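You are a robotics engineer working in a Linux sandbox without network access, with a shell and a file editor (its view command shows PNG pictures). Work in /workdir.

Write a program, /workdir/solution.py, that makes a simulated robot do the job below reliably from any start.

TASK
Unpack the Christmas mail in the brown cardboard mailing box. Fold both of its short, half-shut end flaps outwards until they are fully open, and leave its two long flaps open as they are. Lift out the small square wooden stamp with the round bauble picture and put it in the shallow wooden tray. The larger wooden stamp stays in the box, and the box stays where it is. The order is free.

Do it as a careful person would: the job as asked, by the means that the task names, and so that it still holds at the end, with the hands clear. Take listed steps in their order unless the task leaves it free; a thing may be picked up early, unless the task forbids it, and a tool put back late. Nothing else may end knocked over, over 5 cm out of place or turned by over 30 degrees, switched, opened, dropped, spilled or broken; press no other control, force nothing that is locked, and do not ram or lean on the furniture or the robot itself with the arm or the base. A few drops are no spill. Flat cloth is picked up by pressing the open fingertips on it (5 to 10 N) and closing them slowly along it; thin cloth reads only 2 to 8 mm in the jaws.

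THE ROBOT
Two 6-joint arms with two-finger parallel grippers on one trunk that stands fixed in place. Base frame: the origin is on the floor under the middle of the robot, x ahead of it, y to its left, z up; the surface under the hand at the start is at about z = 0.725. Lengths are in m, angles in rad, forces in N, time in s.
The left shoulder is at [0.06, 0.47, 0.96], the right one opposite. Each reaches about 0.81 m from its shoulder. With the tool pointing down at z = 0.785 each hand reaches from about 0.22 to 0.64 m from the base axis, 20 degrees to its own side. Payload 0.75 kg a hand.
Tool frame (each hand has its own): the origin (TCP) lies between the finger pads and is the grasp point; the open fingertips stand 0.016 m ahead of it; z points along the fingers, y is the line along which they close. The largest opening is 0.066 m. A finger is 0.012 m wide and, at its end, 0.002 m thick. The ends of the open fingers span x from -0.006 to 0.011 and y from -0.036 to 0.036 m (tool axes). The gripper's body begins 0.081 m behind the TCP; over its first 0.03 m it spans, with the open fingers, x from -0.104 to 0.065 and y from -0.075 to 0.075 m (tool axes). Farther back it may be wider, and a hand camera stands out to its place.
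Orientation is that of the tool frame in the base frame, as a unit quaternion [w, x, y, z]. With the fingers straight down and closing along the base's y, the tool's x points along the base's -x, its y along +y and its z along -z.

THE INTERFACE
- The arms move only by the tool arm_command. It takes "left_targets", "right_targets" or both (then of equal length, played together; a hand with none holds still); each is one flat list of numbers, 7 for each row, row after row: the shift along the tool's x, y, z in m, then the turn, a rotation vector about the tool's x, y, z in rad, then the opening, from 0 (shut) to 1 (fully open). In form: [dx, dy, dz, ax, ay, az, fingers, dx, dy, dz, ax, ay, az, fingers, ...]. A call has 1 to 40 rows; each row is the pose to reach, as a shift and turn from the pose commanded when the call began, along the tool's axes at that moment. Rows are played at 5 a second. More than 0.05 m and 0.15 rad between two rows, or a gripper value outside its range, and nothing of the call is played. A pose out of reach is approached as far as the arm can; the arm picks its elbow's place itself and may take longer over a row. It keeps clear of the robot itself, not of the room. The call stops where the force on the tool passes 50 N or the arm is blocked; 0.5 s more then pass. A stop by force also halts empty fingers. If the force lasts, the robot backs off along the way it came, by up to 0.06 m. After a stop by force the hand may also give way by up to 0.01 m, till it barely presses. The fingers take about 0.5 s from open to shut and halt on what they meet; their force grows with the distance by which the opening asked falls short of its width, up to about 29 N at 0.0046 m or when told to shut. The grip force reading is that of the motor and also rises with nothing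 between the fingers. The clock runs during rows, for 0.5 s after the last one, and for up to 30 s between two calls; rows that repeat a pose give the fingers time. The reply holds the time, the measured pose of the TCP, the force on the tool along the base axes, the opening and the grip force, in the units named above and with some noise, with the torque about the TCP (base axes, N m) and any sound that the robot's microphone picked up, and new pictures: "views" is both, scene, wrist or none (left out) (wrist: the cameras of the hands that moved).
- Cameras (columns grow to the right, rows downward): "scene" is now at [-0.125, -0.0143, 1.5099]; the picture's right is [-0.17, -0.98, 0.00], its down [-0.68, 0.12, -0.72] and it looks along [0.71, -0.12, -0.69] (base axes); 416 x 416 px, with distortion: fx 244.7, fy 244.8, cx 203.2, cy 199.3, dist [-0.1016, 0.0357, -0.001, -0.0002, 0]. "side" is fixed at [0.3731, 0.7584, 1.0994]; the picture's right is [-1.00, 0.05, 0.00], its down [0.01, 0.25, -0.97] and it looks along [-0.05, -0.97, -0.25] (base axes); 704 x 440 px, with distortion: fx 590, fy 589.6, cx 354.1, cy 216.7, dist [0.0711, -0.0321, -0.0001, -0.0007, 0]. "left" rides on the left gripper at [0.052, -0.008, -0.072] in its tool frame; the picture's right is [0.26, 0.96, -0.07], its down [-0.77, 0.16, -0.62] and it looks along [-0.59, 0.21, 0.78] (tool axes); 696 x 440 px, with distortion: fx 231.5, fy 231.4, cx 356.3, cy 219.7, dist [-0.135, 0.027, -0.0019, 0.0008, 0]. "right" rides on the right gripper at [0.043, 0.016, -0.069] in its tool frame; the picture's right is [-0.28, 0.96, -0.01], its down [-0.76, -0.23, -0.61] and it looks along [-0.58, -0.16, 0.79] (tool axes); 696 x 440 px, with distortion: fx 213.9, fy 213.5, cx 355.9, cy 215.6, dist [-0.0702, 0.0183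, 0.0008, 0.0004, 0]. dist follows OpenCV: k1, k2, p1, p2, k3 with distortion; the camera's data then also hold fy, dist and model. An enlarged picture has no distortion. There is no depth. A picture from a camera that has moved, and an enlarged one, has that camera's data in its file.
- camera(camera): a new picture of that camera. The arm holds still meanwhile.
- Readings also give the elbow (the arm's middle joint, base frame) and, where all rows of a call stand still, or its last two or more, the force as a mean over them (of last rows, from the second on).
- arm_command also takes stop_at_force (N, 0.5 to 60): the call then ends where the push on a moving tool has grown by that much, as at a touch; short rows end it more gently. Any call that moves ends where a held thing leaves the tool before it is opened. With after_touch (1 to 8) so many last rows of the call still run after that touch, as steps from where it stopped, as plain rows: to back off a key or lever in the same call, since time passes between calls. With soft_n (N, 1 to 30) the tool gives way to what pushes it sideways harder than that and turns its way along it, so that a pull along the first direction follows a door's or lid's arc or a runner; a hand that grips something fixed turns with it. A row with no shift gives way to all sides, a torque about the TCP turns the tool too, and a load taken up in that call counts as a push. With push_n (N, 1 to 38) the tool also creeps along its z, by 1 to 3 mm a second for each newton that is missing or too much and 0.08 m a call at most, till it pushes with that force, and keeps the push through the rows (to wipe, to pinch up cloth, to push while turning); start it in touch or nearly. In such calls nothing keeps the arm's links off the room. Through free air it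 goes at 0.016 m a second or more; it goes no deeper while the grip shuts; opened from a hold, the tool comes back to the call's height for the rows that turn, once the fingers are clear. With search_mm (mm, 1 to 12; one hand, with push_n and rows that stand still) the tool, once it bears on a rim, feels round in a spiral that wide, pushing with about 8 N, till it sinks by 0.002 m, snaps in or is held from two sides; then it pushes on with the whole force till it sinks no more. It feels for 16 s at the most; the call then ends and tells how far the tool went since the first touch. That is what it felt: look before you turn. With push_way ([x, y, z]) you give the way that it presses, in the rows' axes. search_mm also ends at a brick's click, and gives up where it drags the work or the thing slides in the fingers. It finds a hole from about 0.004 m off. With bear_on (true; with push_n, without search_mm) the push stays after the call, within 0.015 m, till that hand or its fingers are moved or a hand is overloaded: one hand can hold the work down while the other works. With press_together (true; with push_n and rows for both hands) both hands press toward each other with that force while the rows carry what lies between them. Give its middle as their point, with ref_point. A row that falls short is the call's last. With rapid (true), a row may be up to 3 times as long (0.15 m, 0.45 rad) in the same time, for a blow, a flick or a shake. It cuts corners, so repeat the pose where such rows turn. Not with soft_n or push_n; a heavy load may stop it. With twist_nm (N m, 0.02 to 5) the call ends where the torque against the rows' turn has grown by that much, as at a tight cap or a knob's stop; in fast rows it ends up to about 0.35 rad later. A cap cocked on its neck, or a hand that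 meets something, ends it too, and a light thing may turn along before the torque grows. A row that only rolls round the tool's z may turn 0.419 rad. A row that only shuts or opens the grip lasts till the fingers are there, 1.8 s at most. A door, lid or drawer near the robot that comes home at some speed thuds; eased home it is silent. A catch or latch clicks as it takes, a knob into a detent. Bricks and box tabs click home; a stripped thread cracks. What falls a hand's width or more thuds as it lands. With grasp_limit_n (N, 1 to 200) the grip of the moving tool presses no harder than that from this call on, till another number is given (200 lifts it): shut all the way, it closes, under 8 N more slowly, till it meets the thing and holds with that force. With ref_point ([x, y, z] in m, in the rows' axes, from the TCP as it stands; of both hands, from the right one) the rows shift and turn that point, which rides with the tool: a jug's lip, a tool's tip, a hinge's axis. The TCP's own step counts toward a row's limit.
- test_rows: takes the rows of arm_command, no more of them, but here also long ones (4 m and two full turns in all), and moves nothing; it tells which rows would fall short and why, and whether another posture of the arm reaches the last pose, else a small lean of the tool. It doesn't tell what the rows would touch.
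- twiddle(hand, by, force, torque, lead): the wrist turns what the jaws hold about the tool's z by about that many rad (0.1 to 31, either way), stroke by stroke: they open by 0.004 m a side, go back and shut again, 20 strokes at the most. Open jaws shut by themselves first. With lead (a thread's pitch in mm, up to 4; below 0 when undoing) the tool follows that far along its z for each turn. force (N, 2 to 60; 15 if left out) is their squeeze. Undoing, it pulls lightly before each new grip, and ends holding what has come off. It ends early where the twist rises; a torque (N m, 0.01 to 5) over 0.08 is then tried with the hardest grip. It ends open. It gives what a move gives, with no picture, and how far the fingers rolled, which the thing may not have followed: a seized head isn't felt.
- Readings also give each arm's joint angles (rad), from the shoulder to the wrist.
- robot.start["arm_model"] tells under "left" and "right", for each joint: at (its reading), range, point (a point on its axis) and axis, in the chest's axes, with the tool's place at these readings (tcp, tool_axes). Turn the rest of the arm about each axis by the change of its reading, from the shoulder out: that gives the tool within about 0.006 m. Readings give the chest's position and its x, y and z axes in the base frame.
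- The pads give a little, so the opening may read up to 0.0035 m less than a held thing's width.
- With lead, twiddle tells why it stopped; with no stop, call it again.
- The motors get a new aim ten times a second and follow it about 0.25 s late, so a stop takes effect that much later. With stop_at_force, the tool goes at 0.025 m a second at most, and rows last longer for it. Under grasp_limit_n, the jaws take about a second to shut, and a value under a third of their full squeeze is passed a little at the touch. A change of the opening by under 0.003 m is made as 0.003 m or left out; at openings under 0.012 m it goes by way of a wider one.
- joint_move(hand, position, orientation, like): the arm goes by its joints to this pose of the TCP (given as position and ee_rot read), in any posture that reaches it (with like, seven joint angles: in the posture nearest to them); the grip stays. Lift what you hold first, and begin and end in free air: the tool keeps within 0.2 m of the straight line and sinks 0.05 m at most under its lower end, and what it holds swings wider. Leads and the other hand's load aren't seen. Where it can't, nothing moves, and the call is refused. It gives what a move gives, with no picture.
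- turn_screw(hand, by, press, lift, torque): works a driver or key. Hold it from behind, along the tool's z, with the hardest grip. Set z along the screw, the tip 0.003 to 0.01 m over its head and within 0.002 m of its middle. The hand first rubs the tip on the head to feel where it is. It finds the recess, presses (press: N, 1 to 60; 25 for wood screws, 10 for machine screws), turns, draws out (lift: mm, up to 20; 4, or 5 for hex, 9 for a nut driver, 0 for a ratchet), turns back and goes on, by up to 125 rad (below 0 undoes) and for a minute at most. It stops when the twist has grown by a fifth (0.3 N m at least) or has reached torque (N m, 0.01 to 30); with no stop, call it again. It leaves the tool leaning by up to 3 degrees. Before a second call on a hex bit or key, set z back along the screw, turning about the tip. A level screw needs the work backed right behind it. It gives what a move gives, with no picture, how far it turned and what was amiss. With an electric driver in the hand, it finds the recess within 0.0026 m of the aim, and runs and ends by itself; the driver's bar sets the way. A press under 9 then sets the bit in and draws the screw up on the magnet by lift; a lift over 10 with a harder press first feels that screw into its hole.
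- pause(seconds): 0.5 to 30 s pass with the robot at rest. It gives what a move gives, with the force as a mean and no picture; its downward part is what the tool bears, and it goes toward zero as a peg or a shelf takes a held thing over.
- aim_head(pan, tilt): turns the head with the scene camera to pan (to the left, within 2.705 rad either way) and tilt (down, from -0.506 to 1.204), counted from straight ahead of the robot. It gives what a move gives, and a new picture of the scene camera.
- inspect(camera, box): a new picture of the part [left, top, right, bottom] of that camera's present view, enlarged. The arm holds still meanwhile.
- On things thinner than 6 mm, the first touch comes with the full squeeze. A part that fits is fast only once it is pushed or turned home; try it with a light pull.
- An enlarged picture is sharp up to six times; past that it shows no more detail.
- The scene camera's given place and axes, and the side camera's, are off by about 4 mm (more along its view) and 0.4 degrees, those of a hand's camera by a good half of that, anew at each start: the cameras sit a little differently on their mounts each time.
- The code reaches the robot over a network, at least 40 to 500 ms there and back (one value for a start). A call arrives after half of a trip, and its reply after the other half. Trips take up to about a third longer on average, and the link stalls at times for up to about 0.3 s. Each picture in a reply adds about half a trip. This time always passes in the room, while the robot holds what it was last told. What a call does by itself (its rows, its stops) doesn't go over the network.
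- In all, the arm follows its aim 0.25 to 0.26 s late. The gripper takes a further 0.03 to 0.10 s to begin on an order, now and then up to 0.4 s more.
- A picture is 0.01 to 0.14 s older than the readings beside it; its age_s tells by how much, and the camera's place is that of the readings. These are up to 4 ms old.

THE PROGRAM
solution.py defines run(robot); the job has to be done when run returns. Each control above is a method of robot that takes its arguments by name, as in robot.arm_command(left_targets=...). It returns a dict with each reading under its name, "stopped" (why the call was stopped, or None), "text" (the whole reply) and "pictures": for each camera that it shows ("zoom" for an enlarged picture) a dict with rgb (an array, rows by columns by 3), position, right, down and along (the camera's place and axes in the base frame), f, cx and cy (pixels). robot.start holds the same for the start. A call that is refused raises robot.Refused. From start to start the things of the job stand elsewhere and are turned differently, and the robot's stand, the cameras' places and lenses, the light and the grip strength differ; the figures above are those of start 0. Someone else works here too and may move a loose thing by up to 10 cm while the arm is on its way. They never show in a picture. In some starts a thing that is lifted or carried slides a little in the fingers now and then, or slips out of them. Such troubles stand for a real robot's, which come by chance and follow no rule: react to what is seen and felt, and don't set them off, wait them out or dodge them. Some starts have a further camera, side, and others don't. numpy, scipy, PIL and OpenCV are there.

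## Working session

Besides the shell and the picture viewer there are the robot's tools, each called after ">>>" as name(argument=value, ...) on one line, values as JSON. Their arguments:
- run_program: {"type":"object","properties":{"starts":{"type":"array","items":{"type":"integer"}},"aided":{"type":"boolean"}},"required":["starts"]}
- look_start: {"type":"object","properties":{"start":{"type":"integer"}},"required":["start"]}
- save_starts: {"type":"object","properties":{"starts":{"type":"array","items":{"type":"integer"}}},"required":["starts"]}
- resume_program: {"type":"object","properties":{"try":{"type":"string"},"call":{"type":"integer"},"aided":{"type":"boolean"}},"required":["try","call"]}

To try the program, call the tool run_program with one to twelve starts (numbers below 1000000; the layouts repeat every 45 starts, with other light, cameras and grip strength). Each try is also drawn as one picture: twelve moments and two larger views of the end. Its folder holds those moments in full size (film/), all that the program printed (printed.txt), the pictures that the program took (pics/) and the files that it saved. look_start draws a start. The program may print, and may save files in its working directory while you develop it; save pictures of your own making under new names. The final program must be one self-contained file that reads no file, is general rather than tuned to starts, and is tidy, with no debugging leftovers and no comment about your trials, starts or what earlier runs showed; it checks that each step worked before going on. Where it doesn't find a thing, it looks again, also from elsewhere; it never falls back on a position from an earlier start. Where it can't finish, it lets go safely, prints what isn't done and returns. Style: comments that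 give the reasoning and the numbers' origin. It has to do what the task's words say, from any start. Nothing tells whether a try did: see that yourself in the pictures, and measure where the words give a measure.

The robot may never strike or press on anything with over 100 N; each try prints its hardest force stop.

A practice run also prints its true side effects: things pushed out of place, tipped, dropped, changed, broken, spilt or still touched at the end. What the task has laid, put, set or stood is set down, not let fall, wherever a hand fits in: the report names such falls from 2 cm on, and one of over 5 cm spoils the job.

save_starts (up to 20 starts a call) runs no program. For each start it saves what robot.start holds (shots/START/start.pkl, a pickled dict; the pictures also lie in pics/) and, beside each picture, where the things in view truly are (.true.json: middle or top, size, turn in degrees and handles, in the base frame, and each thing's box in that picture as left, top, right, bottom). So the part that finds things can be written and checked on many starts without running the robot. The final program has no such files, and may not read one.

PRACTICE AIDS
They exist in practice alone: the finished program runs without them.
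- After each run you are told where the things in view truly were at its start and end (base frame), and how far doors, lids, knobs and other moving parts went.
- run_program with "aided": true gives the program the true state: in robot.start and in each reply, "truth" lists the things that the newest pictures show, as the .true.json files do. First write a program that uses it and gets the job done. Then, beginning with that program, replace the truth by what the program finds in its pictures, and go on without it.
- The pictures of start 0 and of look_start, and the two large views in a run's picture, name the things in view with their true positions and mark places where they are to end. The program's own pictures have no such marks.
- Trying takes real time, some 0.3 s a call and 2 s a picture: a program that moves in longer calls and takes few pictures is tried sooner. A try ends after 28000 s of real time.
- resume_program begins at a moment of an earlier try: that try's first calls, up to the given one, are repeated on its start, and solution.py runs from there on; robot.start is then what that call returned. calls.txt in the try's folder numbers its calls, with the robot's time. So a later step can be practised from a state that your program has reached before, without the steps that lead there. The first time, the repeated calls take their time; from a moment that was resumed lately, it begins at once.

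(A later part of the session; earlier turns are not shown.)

View /workdir/dev/v.png

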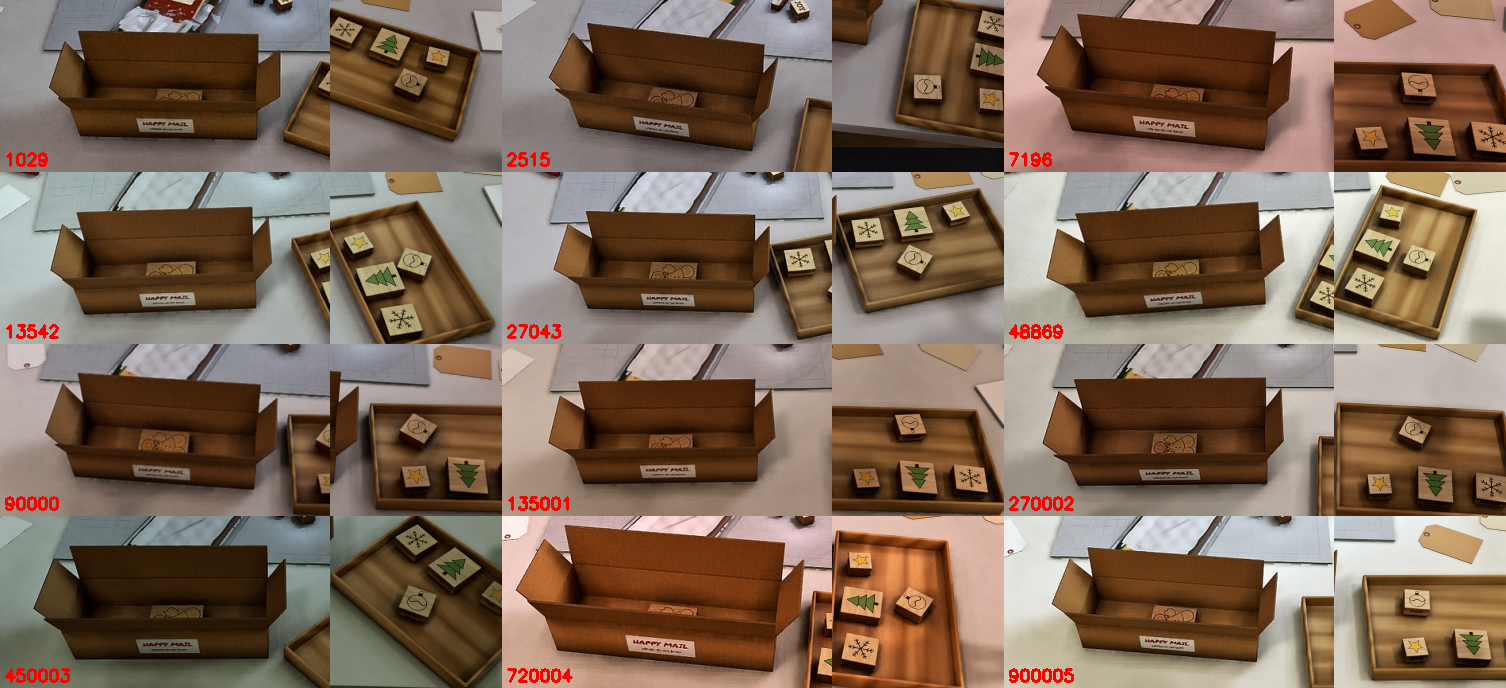

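>>> run_program(starts=[4506,9007,18008,36009,54010,81011,180012,225013,360014,540015,630016,810017])

```text
start 4506: the program ran to its end; ended at 400 s after 147 calls; force stops 0; side effects: none; picture: runs/026_start4506/film.png
truly, at the start (base frame, m): mailing box left flap middle [0.496, 0.223, 0.776], turned to 30.0 degrees (shut 0.0, open 112.0); mailing box right flap middle [0.464, -0.027, 0.776], turned to 30.0 degrees (shut 0.0, open 106.0); bauble stamp middle [0.48, 0.098, 0.735], turned -97.0 degrees; wooden stamp tray top [0.38, -0.282, 0.706], turned -104.0 degrees; mailing box front flap middle [0.414, 0.106, 0.791], turned to 116.0 degrees (shut 0.0, open 116.0); mailing box back flap middle [0.539, 0.091, 0.793], turned to 99.0 degrees (shut 0.0, open 99.0); mailing box middle [0.48, 0.098, 0.733], turned -97.0 degrees; gingerbread stamp middle [0.48, 0.098, 0.715], turned -97.0 degrees; snowflake stamp middle [0.447, -0.198, 0.717], turned -111.0 degrees; wooden stamp tray middle [0.38, -0.282, 0.713], turned -104.0 degrees; tree stamp middle [0.425, -0.284, 0.717], turned -108.0 degrees; star stamp middle [0.408, -0.371, 0.717], turned -99.0 degrees; white wrapping paper middle [0.713, 0.133, 0.72]; large cellophane bag middle [0.726, 0.109, 0.719]; paper gift bag middle [0.725, 0.13, 0.713]
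truly, at the end (base frame, m): mailing box left flap middle [0.512, 0.245, 0.785], turned to 120.2 degrees (shut 0.0, open 112.0); mailing box right flap middle [0.474, -0.072, 0.785], turned to 121.2 degrees (shut 0.0, open 106.0); bauble stamp middle [0.351, -0.28, 0.717], turned -96.0 degrees; wooden stamp tray top [0.38, -0.282, 0.706], turned -104.0 degrees; star stamp middle [0.408, -0.37, 0.717], turned -99.0 degrees; ink mixing tile middle [0.512, -0.537, 0.704], turned -72.0 degrees; tree stamp middle [0.425, -0.284, 0.717], turned -108.0 degrees; wooden stamp tray middle [0.38, -0.282, 0.713], turned -104.0 degrees
truly, parts that move: mailing box left flap turns from 0 (shut) to 112 (open) degrees: 30 at the start, 30 to 122.5 on the way, 120.2 at the end; mailing box right flap turns from 0 (shut) to 106 (open) degrees: 30 at the start, 29.7 to 122.7 on the way, 121.2 at the end; mailing box front flap turns from 0 (shut) to 116 (open) degrees: 116 at the start, 116 to 116.6 on the way, 116.6 at the end; mailing box back flap turns from 0 (shut) to 99 (open) degrees: 99 at the start, 99 to 99.2 on the way, 99.2 at the end
Done: both end flaps are open and the bauble stamp lies in the tray.

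start 9007: the program ran to its end; ended at 350 s after 134 calls; force stops 0; side effects: none; picture: runs/026_start9007/film.png
truly, at the start (base frame, m): mailing box left flap middle [0.464, 0.231, 0.879], turned to 30.0 degrees (shut 0.0, open 112.0); mailing box right flap middle [0.482, -0.035, 0.879], turned to 30.0 degrees (shut 0.0, open 106.0); bauble stamp middle [0.473, 0.098, 0.832], turned -86.0 degrees; wooden stamp tray top [0.463, -0.359, 0.794], turned -2.0 degrees; mailing box front flap middle [0.402, 0.093, 0.895], turned to 116.0 degrees (shut 0.0, open 116.0); mailing box back flap middle [0.535, 0.102, 0.898], turned to 99.0 degrees (shut 0.0, open 99.0); mailing box middle [0.473, 0.098, 0.829], turned -86.0 degrees; gingerbread stamp middle [0.473, 0.098, 0.806], turned -86.0 degrees; snowflake stamp middle [0.364, -0.305, 0.807], turned -8.0 degrees; tree stamp middle [0.454, -0.308, 0.807], turned -6.0 degrees; wooden stamp tray middle [0.463, -0.359, 0.802], turned -2.0 degrees; star stamp middle [0.545, -0.305, 0.807], turned 3.0 degrees
truly, at the end (base frame, m): mailing box left flap middle [0.478, 0.264, 0.889], turned to 120.2 degrees (shut 0.0, open 112.0); mailing box right flap middle [0.484, -0.079, 0.885], turned to 132.6 degrees (shut 0.0, open 106.0); bauble stamp middle [0.466, -0.413, 0.807], turned -145.0 degrees; wooden stamp tray top [0.463, -0.359, 0.794], turned -2.0 degrees; snowflake stamp middle [0.364, -0.305, 0.807], turned -8.0 degrees; wooden stamp tray middle [0.463, -0.359, 0.802], turned -2.0 degrees; tree stamp middle [0.454, -0.308, 0.807], turned -6.0 degrees; ink mixing tile middle [0.574, -0.654, 0.792], turned -102.0 degrees; star stamp middle [0.545, -0.305, 0.807], turned 3.0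 degrees
truly, parts that move: mailing box left flap turns from 0 (shut) to 112 (open) degrees: 30 at the start, 30 to 123.6 on the way, 120.2 at the end; mailing box right flap turns from 0 (shut) to 106 (open) degrees: 30 at the start, 29.8 to 132.6 on the way, 132.6 at the end; mailing box front flap turns from 0 (shut) to 116 (open) degrees: 116 at the start, 116 to 116.2 on the way, 116.2 at the end; mailing box back flap turns from 0 (shut) to 99 (open) degrees: 99 at the start, 99 to 99.1 on the way, 99.1 at the end
Done: both end flaps are open and the bauble stamp lies in the tray.

start 18008: the program ran to its end; ended at 344 s after 139 calls; force stops 0; side effects: none; picture: runs/026_start18008/film.png
truly, at the start (base frame, m): mailing box left flap middle [0.485, 0.265, 0.802], turned to 30.0 degrees (shut 0.0, open 112.0); mailing box right flap middle [0.484, 0.013, 0.802], turned to 30.0 degrees (shut 0.0, open 106.0); bauble stamp middle [0.484, 0.139, 0.762], turned -90.0 degrees; wooden stamp tray top [0.371, -0.215, 0.731], turned -80.0 degrees; snowflake stamp middle [0.398, -0.119, 0.742], turned -86.0 degrees; mailing box front flap middle [0.417, 0.139, 0.817], turned to 116.0 degrees (shut 0.0, open 116.0); tree stamp middle [0.413, -0.198, 0.742], turned -84.0 degrees; wooden stamp tray middle [0.371, -0.215, 0.738], turned -80.0 degrees; star stamp middle [0.431, -0.276, 0.742], turned -75.0 degrees; mailing box back flap middle [0.544, 0.139, 0.82], turned to 99.0 degrees (shut 0.0, open 99.0); mailing box middle [0.484, 0.139, 0.759], turned -90.0 degrees; gingerbread stamp middle [0.484, 0.139, 0.74], turned -90.0 degrees
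truly, at the end (base frame, m): mailing box left flap middle [0.484, 0.301, 0.811], turned to 120.9 degrees (shut 0.0, open 112.0); mailing box right flap middle [0.484, -0.021, 0.811], turned to 122.9 degrees (shut 0.0, open 106.0); bauble stamp middle [0.351, -0.26, 0.742], turned 89.0 degrees; wooden stamp tray top [0.372, -0.208, 0.731], turned -80.0 degrees; ink mixing tile middle [0.558, -0.551, 0.729], turned -125.0 degrees; star stamp middle [0.432, -0.272, 0.742], turned -76.0 degrees
truly, parts that move: mailing box left flap turns from 0 (shut) to 112 (open) degrees: 30 at the start, 30 to 120.9 on the way, 120.9 at the end; mailing box right flap turns from 0 (shut) to 106 (open) degrees: 30 at the start, 29.8 to 122.9 on the way, 122.9 at the end; mailing box front flap turns from 0 (shut) to 116 (open) degrees: 116 at the start, 116 to 116.3 on the way, 116.3 at the end; mailing box back flap turns from 0 (shut) to 99 (open) degrees: 99 at the start, 99 to 99.1 on the way, 99.1 at the end
Done: both end flaps are open and the bauble stamp lies in the tray.

start 36009: the program ran to its end; ended at 352 s after 142 calls; force stops 0; side effects: none; picture: runs/026_start36009/film.png
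truly, at the start (base frame, m): mailing box left flap middle [0.491, 0.254, 0.814], turned to 30.0 degrees (shut 0.0, open 112.0); mailing box right flap middle [0.468, -0.013, 0.814], turned to 30.0 degrees (shut 0.0, open 106.0); bauble stamp middle [0.479, 0.121, 0.767], turned -95.0 degrees; wooden stamp tray top [0.391, -0.156, 0.736], turned -10.0 degrees; mailing box front flap middle [0.409, 0.127, 0.83], turned to 116.0 degrees (shut 0.0, open 116.0); mailing box back flap middle [0.542, 0.115, 0.833], turned to 99.0 degrees (shut 0.0, open 99.0); snowflake stamp middle [0.311, -0.09, 0.747], turned -17.0 degrees; mailing box middle [0.479, 0.121, 0.767], turned -95.0 degrees; gingerbread stamp middle [0.479, 0.121, 0.745], turned -95.0 degrees; tree stamp middle [0.391, -0.103, 0.747], turned -14.0 degrees; wooden stamp tray middle [0.391, -0.156, 0.743], turned -10.0 degrees; star stamp middle [0.472, -0.112, 0.747], turned -5.0 degrees; white chipboard tag middle [0.73, 0.478, 0.731], turned -34.0 degrees; white wrapping paper middle [0.719, 0.133, 0.75]
truly, at the end (base frame, m): mailing box left flap middle [0.498, 0.285, 0.824], turned to 117.0 degrees (shut 0.0, open 112.0); mailing box right flap middle [0.465, -0.051, 0.824], turned to 118.4 degrees (shut 0.0, open 106.0); bauble stamp middle [0.378, -0.185, 0.747], turned 55.0 degrees; wooden stamp tray top [0.391, -0.156, 0.736], turned -10.0 degrees; ink mixing tile middle [0.52, -0.504, 0.733], turned -141.0 degrees
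truly, parts that move: mailing box left flap turns from 0 (shut) to 112 (open) degrees: 30 at the start, 30 to 117 on the way, 117 at the end; mailing box right flap turns from 0 (shut) to 106 (open) degrees: 30 at the start, 29.9 to 118.4 on the way, 118.4 at the end; mailing box front flap turns from 0 (shut) to 116 (open) degrees: 116 at the start, 116 to 116.1 on the way, 116.1 at the end; mailing box back flap turns from 0 (shut) to 99 (open) degrees: 99 at the start, 99 to 99 on the way, 99 at the end; embossing press lever turns from 0 (shut) to 23 (open) degrees: -0 at the start, -0 to -0 on the way, -0 at the end
Done: both end flaps are open and the bauble stamp lies in the tray.

start 54010: the program ran to its end; ended at 334 s after 142 calls; force stops 0; side effects: none; picture: runs/026_start54010/film.png
truly, at the start (base frame, m): mailing box left flap middle [0.501, 0.263, 0.866], turned to 30.0 degrees (shut 0.0, open 112.0); mailing box right flap middle [0.472, -0.022, 0.866], turned to 30.0 degrees (shut 0.0, open 106.0); bauble stamp middle [0.486, 0.121, 0.823], turned -96.0 degrees; wooden stamp tray top [0.418, -0.302, 0.786], turned -9.0 degrees; mailing box front flap middle [0.411, 0.128, 0.882], turned to 116.0 degrees (shut 0.0, open 116.0); snowflake stamp middle [0.317, -0.234, 0.799], turned -16.0 degrees; mailing box back flap middle [0.554, 0.114, 0.885], turned to 99.0 degrees (shut 0.0, open 99.0); tree stamp middle [0.416, -0.25, 0.799], turned -14.0 degrees; mailing box middle [0.486, 0.121, 0.817], turned -96.0 degrees; gingerbread stamp middle [0.486, 0.121, 0.797], turned -96.0 degrees; wooden stamp tray middle [0.418, -0.302, 0.794], turned -9.0 degrees; star stamp middle [0.515, -0.261, 0.799], turned -5.0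 degrees; white wrapping paper middle [0.75, 0.153, 0.802]
truly, at the end (base frame, m): mailing box left flap middle [0.502, 0.3, 0.876], turned to 120.5 degrees (shut 0.0, open 112.0); mailing box right flap middle [0.464, -0.063, 0.875], turned to 123.0 degrees (shut 0.0, open 106.0); bauble stamp middle [0.404, -0.337, 0.799], turned 84.0 degrees; wooden stamp tray top [0.418, -0.302, 0.786], turned -9.0 degrees; wooden stamp tray middle [0.418, -0.302, 0.794], turned -9.0 degrees; snowflake stamp middle [0.317, -0.234, 0.799], turned -16.0 degrees; tree stamp middle [0.416, -0.25, 0.799], turned -14.0 degrees; ink mixing tile middle [0.574, -0.587, 0.783], turned -116.0 degrees; star stamp middle [0.515, -0.261, 0.799], turned -5.0 degrees
truly, parts that move: mailing box left flap turns from 0 (shut) to 112 (open) degrees: 30 at the start, 30 to 120.5 on the way, 120.5 at the end; mailing box right flap turns from 0 (shut) to 106 (open) degrees: 30 at the start, 29.8 to 123.4 on the way, 123 at the end; mailing box front flap turns from 0 (shut) to 116 (open) degrees: 116 at the start, 116 to 116.4 on the way, 116.4 at the end; mailing box back flap turns from 0 (shut) to 99 (open) degrees: 99 at the start, 99 to 99.1 on the way, 99.1 at the end
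Done: both end flaps are open and the bauble stamp lies in the tray.

start 81011: the program ran to its end; ended at 403 s after 177 calls; force stops 0; side effects: none; picture: runs/026_start81011/film.png
truly, at the start (base frame, m): mailing box left flap middle [0.497, 0.342, 0.773], turned to 30.0 degrees (shut 0.0, open 112.0); mailing box right flap middle [0.51, 0.093, 0.773], turned to 30.0 degrees (shut 0.0, open 106.0); bauble stamp middle [0.504, 0.217, 0.733], turned -87.0 degrees; wooden stamp tray top [0.469, -0.083, 0.705], turned 16.0 degrees; snowflake stamp middle [0.367, -0.066, 0.715], turned 10.0 degrees; mailing box front flap middle [0.438, 0.214, 0.788], turned to 116.0 degrees (shut 0.0, open 116.0); tree stamp middle [0.448, -0.042, 0.715], turned 12.0 degrees; mailing box back flap middle [0.562, 0.221, 0.79], turned to 99.0 degrees (shut 0.0, open 99.0); wooden stamp tray middle [0.469, -0.083, 0.712], turned 16.0 degrees; star stamp middle [0.527, -0.015, 0.715], turned 21.0 degrees; mailing box middle [0.504, 0.217, 0.731], turned -87.0 degrees; gingerbread stamp middle [0.504, 0.217, 0.713], turned -87.0 degrees; white wrapping paper middle [0.726, 0.26, 0.718]; paper gift bag middle [0.738, 0.258, 0.711]; white chipboard tag middle [0.685, 0.61, 0.699], turned 31.0 degrees; large cellophane bag middle [0.742, 0.238, 0.716]
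truly, at the end (base frame, m): mailing box left flap middle [0.501, 0.384, 0.782], turned to 119.3 degrees (shut 0.0, open 112.0); mailing box right flap middle [0.511, 0.066, 0.78], turned to 127.2 degrees (shut 0.0, open 106.0); bauble stamp middle [0.491, -0.106, 0.715], turned 172.0 degrees; wooden stamp tray top [0.477, -0.079, 0.705], turned 16.0 degrees; mailing box front flap middle [0.44, 0.224, 0.788], turned to 116.1 degrees (shut 0.0, open 116.0)
truly, parts that move: mailing box left flap turns from 0 (shut) to 112 (open) degrees: 30 at the start, 30 to 119.3 on the way, 119.3 at the end; mailing box right flap turns from 0 (shut) to 106 (open) degrees: 30 at the start, 30 to 127.2 on the way, 127.2 at the end; mailing box front flap turns from 0 (shut) to 116 (open) degrees: 116 at the start, 116 to 116.1 on the way, 116.1 at the end; mailing box back flap turns from 0 (shut) to 99 (open) degrees: 99 at the start, 99 to 99 on the way, 99 at the end; postal scale tare button slides from 0 (shut) to 2 (open) mm: -0 at the start, -0 to -0 on the way, -0 at the end
Broke off: the right arm stopped in row 8 (right hand): the held thing left the tool; the commanded pose is now the measured one
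Done: both end flaps are open and the bauble stamp lies in the tray.

start 180012: the program ran to its end; ended at 351 s after 143 calls; force stops 0; side effects: none; picture: runs/026_start180012/film.png
truly, at the start (base frame, m): mailing box left flap middle [0.485, 0.24, 0.791], turned to 30.0 degrees (shut 0.0, open 112.0); mailing box right flap middle [0.511, -0.012, 0.791], turned to 30.0 degrees (shut 0.0, open 106.0); bauble stamp middle [0.498, 0.114, 0.755], turned -84.0 degrees; wooden stamp tray top [0.498, -0.261, 0.722], turned 12.0 degrees; mailing box front flap middle [0.431, 0.107, 0.806], turned to 116.0 degrees (shut 0.0, open 116.0); mailing box back flap middle [0.557, 0.12, 0.808], turned to 99.0 degrees (shut 0.0, open 99.0); snowflake stamp middle [0.4, -0.234, 0.734], turned 5.0 degrees; tree stamp middle [0.479, -0.217, 0.734], turned 8.0 degrees; mailing box middle [0.498, 0.114, 0.749], turned -84.0 degrees; gingerbread stamp middle [0.498, 0.114, 0.732], turned -84.0 degrees; star stamp middle [0.558, -0.196, 0.734], turned 17.0 degrees; wooden stamp tray middle [0.498, -0.261, 0.73], turned 12.0 degrees
truly, at the end (base frame, m): mailing box left flap middle [0.48, 0.274, 0.799], turned to 124.8 degrees (shut 0.0, open 112.0); mailing box right flap middle [0.519, -0.046, 0.8], turned to 120.2 degrees (shut 0.0, open 106.0); bauble stamp middle [0.504, -0.302, 0.734], turned 65.0 degrees; wooden stamp tray top [0.498, -0.26, 0.722], turned 12.0 degrees
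truly, parts that move: mailing box left flap turns from 0 (shut) to 112 (open) degrees: 30 at the start, 30 to 124.8 on the way, 124.8 at the end; mailing box right flap turns from 0 (shut) to 106 (open) degrees: 30 at the start, 29.9 to 120.3 on the way, 120.2 at the end; mailing box front flap turns from 0 (shut) to 116 (open) degrees: 116 at the start, 116 to 116.2 on the way, 116.2 at the end; mailing box back flap turns from 0 (shut) to 99 (open) degrees: 99 at the start, 99 to 99 on the way, 99 at the end
Done: both end flaps are open and the bauble stamp lies in the tray.

start 225013: the program ran to its end; ended at 378 s after 133 calls; force stops 0; side effects: none; picture: runs/026_start225013/film.png
truly, at the start (base frame, m): mailing box left flap middle [0.529, 0.245, 0.911], turned to 30.0 degrees (shut 0.0, open 112.0); mailing box right flap middle [0.482, -0.047, 0.911], turned to 30.0 degrees (shut 0.0, open 106.0); bauble stamp middle [0.505, 0.099, 0.861], turned -99.0 degrees; wooden stamp tray top [0.482, -0.275, 0.824], turned -179.0 degrees; mailing box front flap middle [0.428, 0.111, 0.928], turned to 116.0 degrees (shut 0.0, open 116.0); star stamp middle [0.397, -0.334, 0.837], turned -174.0 degrees; wooden stamp tray middle [0.482, -0.275, 0.833], turned -179.0 degrees; mailing box back flap middle [0.574, 0.088, 0.931], turned to 99.0 degrees (shut 0.0, open 99.0); mailing box middle [0.505, 0.099, 0.858], turned -99.0 degrees; gingerbread stamp middle [0.505, 0.099, 0.835], turned -99.0 degrees; tree stamp middle [0.494, -0.327, 0.837], turned 177.0 degrees; postal scale tare button middle [0.634, 0.809, 0.838], slid to -0.0 (shut 0.0, open 0.002)
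truly, at the end (base frame, m): mailing box left flap middle [0.536, 0.292, 0.919], turned to 127.5 degrees (shut 0.0, open 112.0); mailing box right flap middle [0.476, -0.082, 0.921], turned to 120.5 degrees (shut 0.0, open 106.0); bauble stamp middle [0.498, -0.228, 0.837], turned 82.0 degrees; wooden stamp tray top [0.483, -0.275, 0.824], turned -179.0 degrees; star stamp middle [0.398, -0.334, 0.837], turned -174.0 degrees; tree stamp middle [0.494, -0.327, 0.837], turned 177.0 degrees; ink mixing tile middle [0.549, -0.606, 0.821], turned -101.0 degrees; wooden stamp tray middle [0.483, -0.275, 0.833], turned -179.0 degrees; snowflake stamp middle [0.592, -0.325, 0.837], turned 174.0 degrees
truly, parts that move: mailing box left flap turns from 0 (shut) to 112 (open) degrees: 30 at the start, 30 to 127.5 on the way, 127.5 at the end; mailing box right flap turns from 0 (shut) to 106 (open) degrees: 30 at the start, 29.7 to 120.5 on the way, 120.5 at the end; mailing box front flap turns from 0 (shut) to 116 (open) degrees: 116 at the start, 116 to 116.2 on the way, 116.2 at the end; mailing box back flap turns from 0 (shut) to 99 (open) degrees: 99 at the start, 99 to 99.1 on the way, 99.1 at the end; postal scale tare button slides from 0 (shut) to 2 (open) mm: -0 at the start, -0 to -0 on the way, -0 at the end
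Done: both end flaps are open and the bauble stamp lies in the tray.

start 360014: the program ran to its end; ended at 322 s after 134 calls; force stops 0; side effects: none; picture: runs/026_start360014/film.png
truly, at the start (base frame, m): mailing box left flap middle [0.505, 0.254, 0.891], turned to 30.0 degrees (shut 0.0, open 112.0); mailing box right flap middle [0.551, -0.031, 0.891], turned to 30.0 degrees (shut 0.0, open 106.0); bauble stamp middle [0.528, 0.112, 0.851], turned -81.0 degrees; wooden stamp tray top [0.485, -0.284, 0.813], turned 114.0 degrees; mailing box front flap middle [0.452, 0.099, 0.908], turned to 116.0 degrees (shut 0.0, open 116.0); star stamp middle [0.397, -0.225, 0.826], turned 119.0 degrees; postal scale tare button middle [0.563, 0.813, 0.827], slid to -0.0 (shut 0.0, open 0.002); tree stamp middle [0.443, -0.315, 0.826], turned 110.0 degrees; mailing box middle [0.528, 0.112, 0.844], turned -81.0 degrees; gingerbread stamp middle [0.528, 0.112, 0.824], turned -81.0 degrees; wooden stamp tray middle [0.485, -0.284, 0.822], turned 114.0 degrees; mailing box back flap middle [0.595, 0.123, 0.911], turned to 99.0 degrees (shut 0.0, open 99.0); postal scale middle [0.65, 0.878, 0.817], turned -86.0 degrees
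truly, at the end (base frame, m): mailing box left flap middle [0.505, 0.299, 0.902], turned to 119.8 degrees (shut 0.0, open 112.0); mailing box right flap middle [0.557, -0.064, 0.901], turned to 121.5 degrees (shut 0.0, open 106.0); bauble stamp middle [0.542, -0.29, 0.826], turned -79.0 degrees; wooden stamp tray top [0.485, -0.284, 0.813], turned 114.0 degrees; snowflake stamp middle [0.485, -0.408, 0.826], turned 108.0 degrees; tree stamp middle [0.443, -0.315, 0.826], turned 110.0 degrees; wooden stamp tray middle [0.485, -0.284, 0.822], turned 114.0 degrees; star stamp middle [0.397, -0.225, 0.826], turned 119.0 degrees
truly, parts that move: mailing box left flap turns from 0 (shut) to 112 (open) degrees: 30 at the start, 30 to 119.8 on the way, 119.8 at the end; mailing box right flap turns from 0 (shut) to 106 (open) degrees: 30 at the start, 29.9 to 121.5 on the way, 121.5 at the end; mailing box front flap turns from 0 (shut) to 116 (open) degrees: 116 at the start, 116 to 116.1 on the way, 116.1 at the end; postal scale tare button slides from 0 (shut) to 2 (open) mm: -0 at the start, -0 to -0 on the way, -0 at the end; mailing box back flap turns from 0 (shut) to 99 (open) degrees: 99 at the start, 99 to 99.1 on the way, 99.1 at the end
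Done: both end flaps are open and the bauble stamp lies in the tray.

start 540015: the program ran to its end; ended at 365 s after 142 calls; force stops 0; side effects: none; picture: runs/026_start540015/film.png
truly, at the start (base frame, m): mailing box left flap middle [0.402, 0.338, 0.816], turned to 30.0 degrees (shut 0.0, open 112.0); mailing box right flap middle [0.445, 0.066, 0.816], turned to 30.0 degrees (shut 0.0, open 106.0); bauble stamp middle [0.424, 0.202, 0.771], turned -81.0 degrees; wooden stamp tray top [0.443, -0.158, 0.735], turned 162.0 degrees; mailing box back flap middle [0.488, 0.212, 0.835], turned to 99.0 degrees (shut 0.0, open 99.0); mailing box front flap middle [0.351, 0.19, 0.833], turned to 116.0 degrees (shut 0.0, open 116.0); star stamp middle [0.354, -0.182, 0.748], turned 167.0 degrees; mailing box middle [0.424, 0.202, 0.768], turned -81.0 degrees; wooden stamp tray middle [0.443, -0.158, 0.743], turned 162.0 degrees; gingerbread stamp middle [0.424, 0.202, 0.746], turned -81.0 degrees; tree stamp middle [0.438, -0.204, 0.748], turned 158.0 degrees; snowflake stamp middle [0.521, -0.231, 0.748], turned 155.0 degrees; white wrapping paper middle [0.667, 0.258, 0.749]; paper gift bag middle [0.68, 0.256, 0.742]; large cellophane bag middle [0.684, 0.235, 0.748]; white chipboard tag middle [0.602, 0.586, 0.73], turned 33.0 degrees
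truly, at the end (base frame, m): mailing box left flap middle [0.409, 0.377, 0.827], turned to 117.3 degrees (shut 0.0, open 112.0); mailing box right flap middle [0.453, 0.026, 0.822], turned to 133.9 degrees (shut 0.0, open 106.0); bauble stamp middle [0.388, -0.099, 0.748], turned -114.0 degrees; wooden stamp tray top [0.443, -0.158, 0.735], turned 162.0 degrees; mailing box front flap middle [0.358, 0.196, 0.833], turned to 116.1 degrees (shut 0.0, open 116.0); mailing box back flap middle [0.495, 0.212, 0.835], turned to 99.1 degrees (shut 0.0, open 99.0); ink mixing tile middle [0.553, -0.425, 0.733], turned -79.0 degrees
truly, parts that move: mailing box left flap turns from 0 (shut) to 112 (open) degrees: 30 at the start, 30 to 117.3 on the way, 117.3 at the end; mailing box right flap turns from 0 (shut) to 106 (open) degrees: 30 at the start, 29.8 to 134.1 on the way, 133.9 at the end; mailing box back flap turns from 0 (shut) to 99 (open) degrees: 99 at the start, 99 to 99.1 on the way, 99.1 at the end; mailing box front flap turns from 0 (shut) to 116 (open) degrees: 116 at the start, 116 to 116.1 on the way, 116.1 at the end
Done: both end flaps are open and the bauble stamp lies in the tray.

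start 630016: the program ran to its end; ended at 324 s after 140 calls; force stops 0; side effects: none; picture: runs/026_start630016/film.png
truly, at the start (base frame, m): mailing box left flap middle [0.544, 0.286, 0.778], turned to 30.0 degrees (shut 0.0, open 112.0); mailing box right flap middle [0.51, 0.04, 0.778], turned to 30.0 degrees (shut 0.0, open 106.0); bauble stamp middle [0.527, 0.163, 0.739], turned -98.0 degrees; wooden stamp tray top [0.498, -0.174, 0.706], turned -68.0 degrees; mailing box front flap middle [0.462, 0.172, 0.792], turned to 116.0 degrees (shut 0.0, open 116.0); mailing box back flap middle [0.585, 0.155, 0.795], turned to 99.0 degrees (shut 0.0, open 99.0); mailing box middle [0.527, 0.163, 0.734], turned -98.0 degrees; gingerbread stamp middle [0.527, 0.163, 0.716], turned -98.0 degrees; snowflake stamp middle [0.506, -0.069, 0.718], turned -75.0 degrees; wooden stamp tray middle [0.498, -0.174, 0.714], turned -68.0 degrees; tree stamp middle [0.537, -0.148, 0.718], turned -73.0 degrees; star stamp middle [0.572, -0.226, 0.718], turned -64.0 degrees; white wrapping paper middle [0.771, 0.194, 0.72]; paper gift bag middle [0.784, 0.191, 0.713]; large cellophane bag middle [0.785, 0.17, 0.719]
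truly, at the end (base frame, m): mailing box left flap middle [0.551, 0.323, 0.787], turned to 120.8 degrees (shut 0.0, open 112.0); mailing box right flap middle [0.502, 0.011, 0.787], turned to 119.7 degrees (shut 0.0, open 106.0); bauble stamp middle [0.494, -0.234, 0.718], turned -97.0 degrees; wooden stamp tray top [0.498, -0.174, 0.706], turned -68.0 degrees
truly, parts that move: mailing box left flap turns from 0 (shut) to 112 (open) degrees: 30 at the start, 30 to 120.8 on the way, 120.8 at the end; mailing box right flap turns from 0 (shut) to 106 (open) degrees: 30 at the start, 29.9 to 119.7 on the way, 119.7 at the end; mailing box front flap turns from 0 (shut) to 116 (open) degrees: 116 at the start, 116 to 116.2 on the way, 116.2 at the end; mailing box back flap turns from 0 (shut) to 99 (open) degrees: 99 at the start, 99 to 99.1 on the way, 99.1 at the end
Done: both end flaps are open and the bauble stamp lies in the tray.

start 810017: the program ran to its end; ended at 433 s after 185 calls; force stops 0; side effects: stamp bauble tipped; picture: runs/026_start810017/film.png
truly, at the start (base frame, m): mailing box left flap middle [0.502, 0.276, 0.801], turned to 30.0 degrees (shut 0.0, open 112.0); mailing box right flap middle [0.509, 0.024, 0.801], turned to 30.0 degrees (shut 0.0, open 106.0); bauble stamp middle [0.506, 0.15, 0.759], turned -88.0 degrees; wooden stamp tray top [0.43, -0.211, 0.728], turned 118.0 degrees; mailing box front flap middle [0.439, 0.148, 0.816], turned to 116.0 degrees (shut 0.0, open 116.0); mailing box back flap middle [0.565, 0.152, 0.819], turned to 99.0 degrees (shut 0.0, open 99.0); mailing box middle [0.506, 0.15, 0.757], turned -88.0 degrees; gingerbread stamp middle [0.504, 0.138, 0.737],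 turned -87.0 degrees; star stamp middle [0.349, -0.17, 0.739], turned 123.0 degrees; tree stamp middle [0.394, -0.242, 0.739], turned 114.0 degrees; wooden stamp tray middle [0.43, -0.211, 0.737], turned 118.0 degrees; white wrapping paper middle [0.737, 0.179, 0.742]; paper gift bag middle [0.75, 0.177, 0.735]; large cellophane bag middle [0.752, 0.156, 0.741]; snowflake stamp middle [0.434, -0.316, 0.739], turned 112.0 degrees
truly, at the end (base frame, m): mailing box left flap middle [0.504, 0.307, 0.811], turned to 118.3 degrees (shut 0.0, open 112.0); mailing box right flap middle [0.508, -0.013, 0.809], turned to 123.7 degrees (shut 0.0, open 106.0); bauble stamp middle [0.48, -0.201, 0.739], turned -60.0 degrees; wooden stamp tray top [0.43, -0.211, 0.728], turned 118.0 degrees; snowflake stamp middle [0.434, -0.316, 0.739], turned 112.0 degrees
truly, parts that move: mailing box left flap turns from 0 (shut) to 112 (open) degrees: 30 at the start, 30 to 118.3 on the way, 118.3 at the end; mailing box right flap turns from 0 (shut) to 106 (open) degrees: 30 at the start, 30 to 123.7 on the way, 123.7 at the end; mailing box front flap turns from 0 (shut) to 116 (open) degrees: 116 at the start, 116 to 116.6 on the way, 116.6 at the end; mailing box back flap turns from 0 (shut) to 99 (open) degrees: 99 at the start, 99 to 99.1 on the way, 99.1 at the end
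Broke off: the left arm stopped in row 40 (left hand): the held thing left the tool; the commanded pose is now the measured one
Broke off: the stamp is no longer where it was
Broke off: the right arm stopped in row 13 (right hand): the held thing left the tool; the commanded pose is now the measured one
Done: both end flaps are open and the bauble stamp lies in the tray.
```

```bash
cd /workdir; md5sum solution.py; ls runs | tail -15; ls runs/026_start810017 runs/026_start810017/pics | tail -60; cat runs/026_start810017/printed.txt
```

```text
b068810c174f3fedcb0d74a28c2f5dc8  solution.py
025_start720004
025_start90000
025_start900005
026_start180012
026_start18008
026_start225013
026_start360014
026_start36009
026_start4506
026_start540015
026_start54010
026_start630016
026_start810017
026_start81011
026_start9007
136_left.json
136_left.png
139_zoom.json
139_zoom.png
141_left.json
141_left.png
144_left.json
144_left.png
153_zoom.json
153_zoom.png
154_zoom.json
154_zoom.png
155_zoom.json
155_zoom.png
156_zoom.json
156_zoom.png
159_zoom.json
159_zoom.png
161_left.json
161_left.png
164_left.json
164_left.png
168_zoom.json
168_zoom.png
169_zoom.json
169_zoom.png
170_zoom.json
170_zoom.png
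171_zoom.json
171_zoom.png
173_zoom.json
173_zoom.png
175_right.json
175_right.png
179_right.json
179_right.png
190_zoom.json
190_zoom.png
191_zoom.json
191_zoom.png
192_zoom.json
192_zoom.png
193_zoom.json
193_zoom.png
195_zoom.json
195_zoom.png
197_right.json
197_right.png
200_right.json
200_right.png
206_zoom.json
206_zoom.png
218_zoom.json
218_zoom.png
219_zoom.json
219_zoom.png
220_zoom.json
220_zoom.png
221_zoom.json
221_zoom.png
Broke off: the left arm stopped in row 40 (left hand): the held thing left the tool; the commanded pose is now the measured one
Broke off: the stamp is no longer where it was
Broke off: the right arm stopped in row 13 (right hand): the held thing left the tool; the commanded pose is now the measured one
Done: both end flaps are open and the bauble stamp lies in the tray.
```

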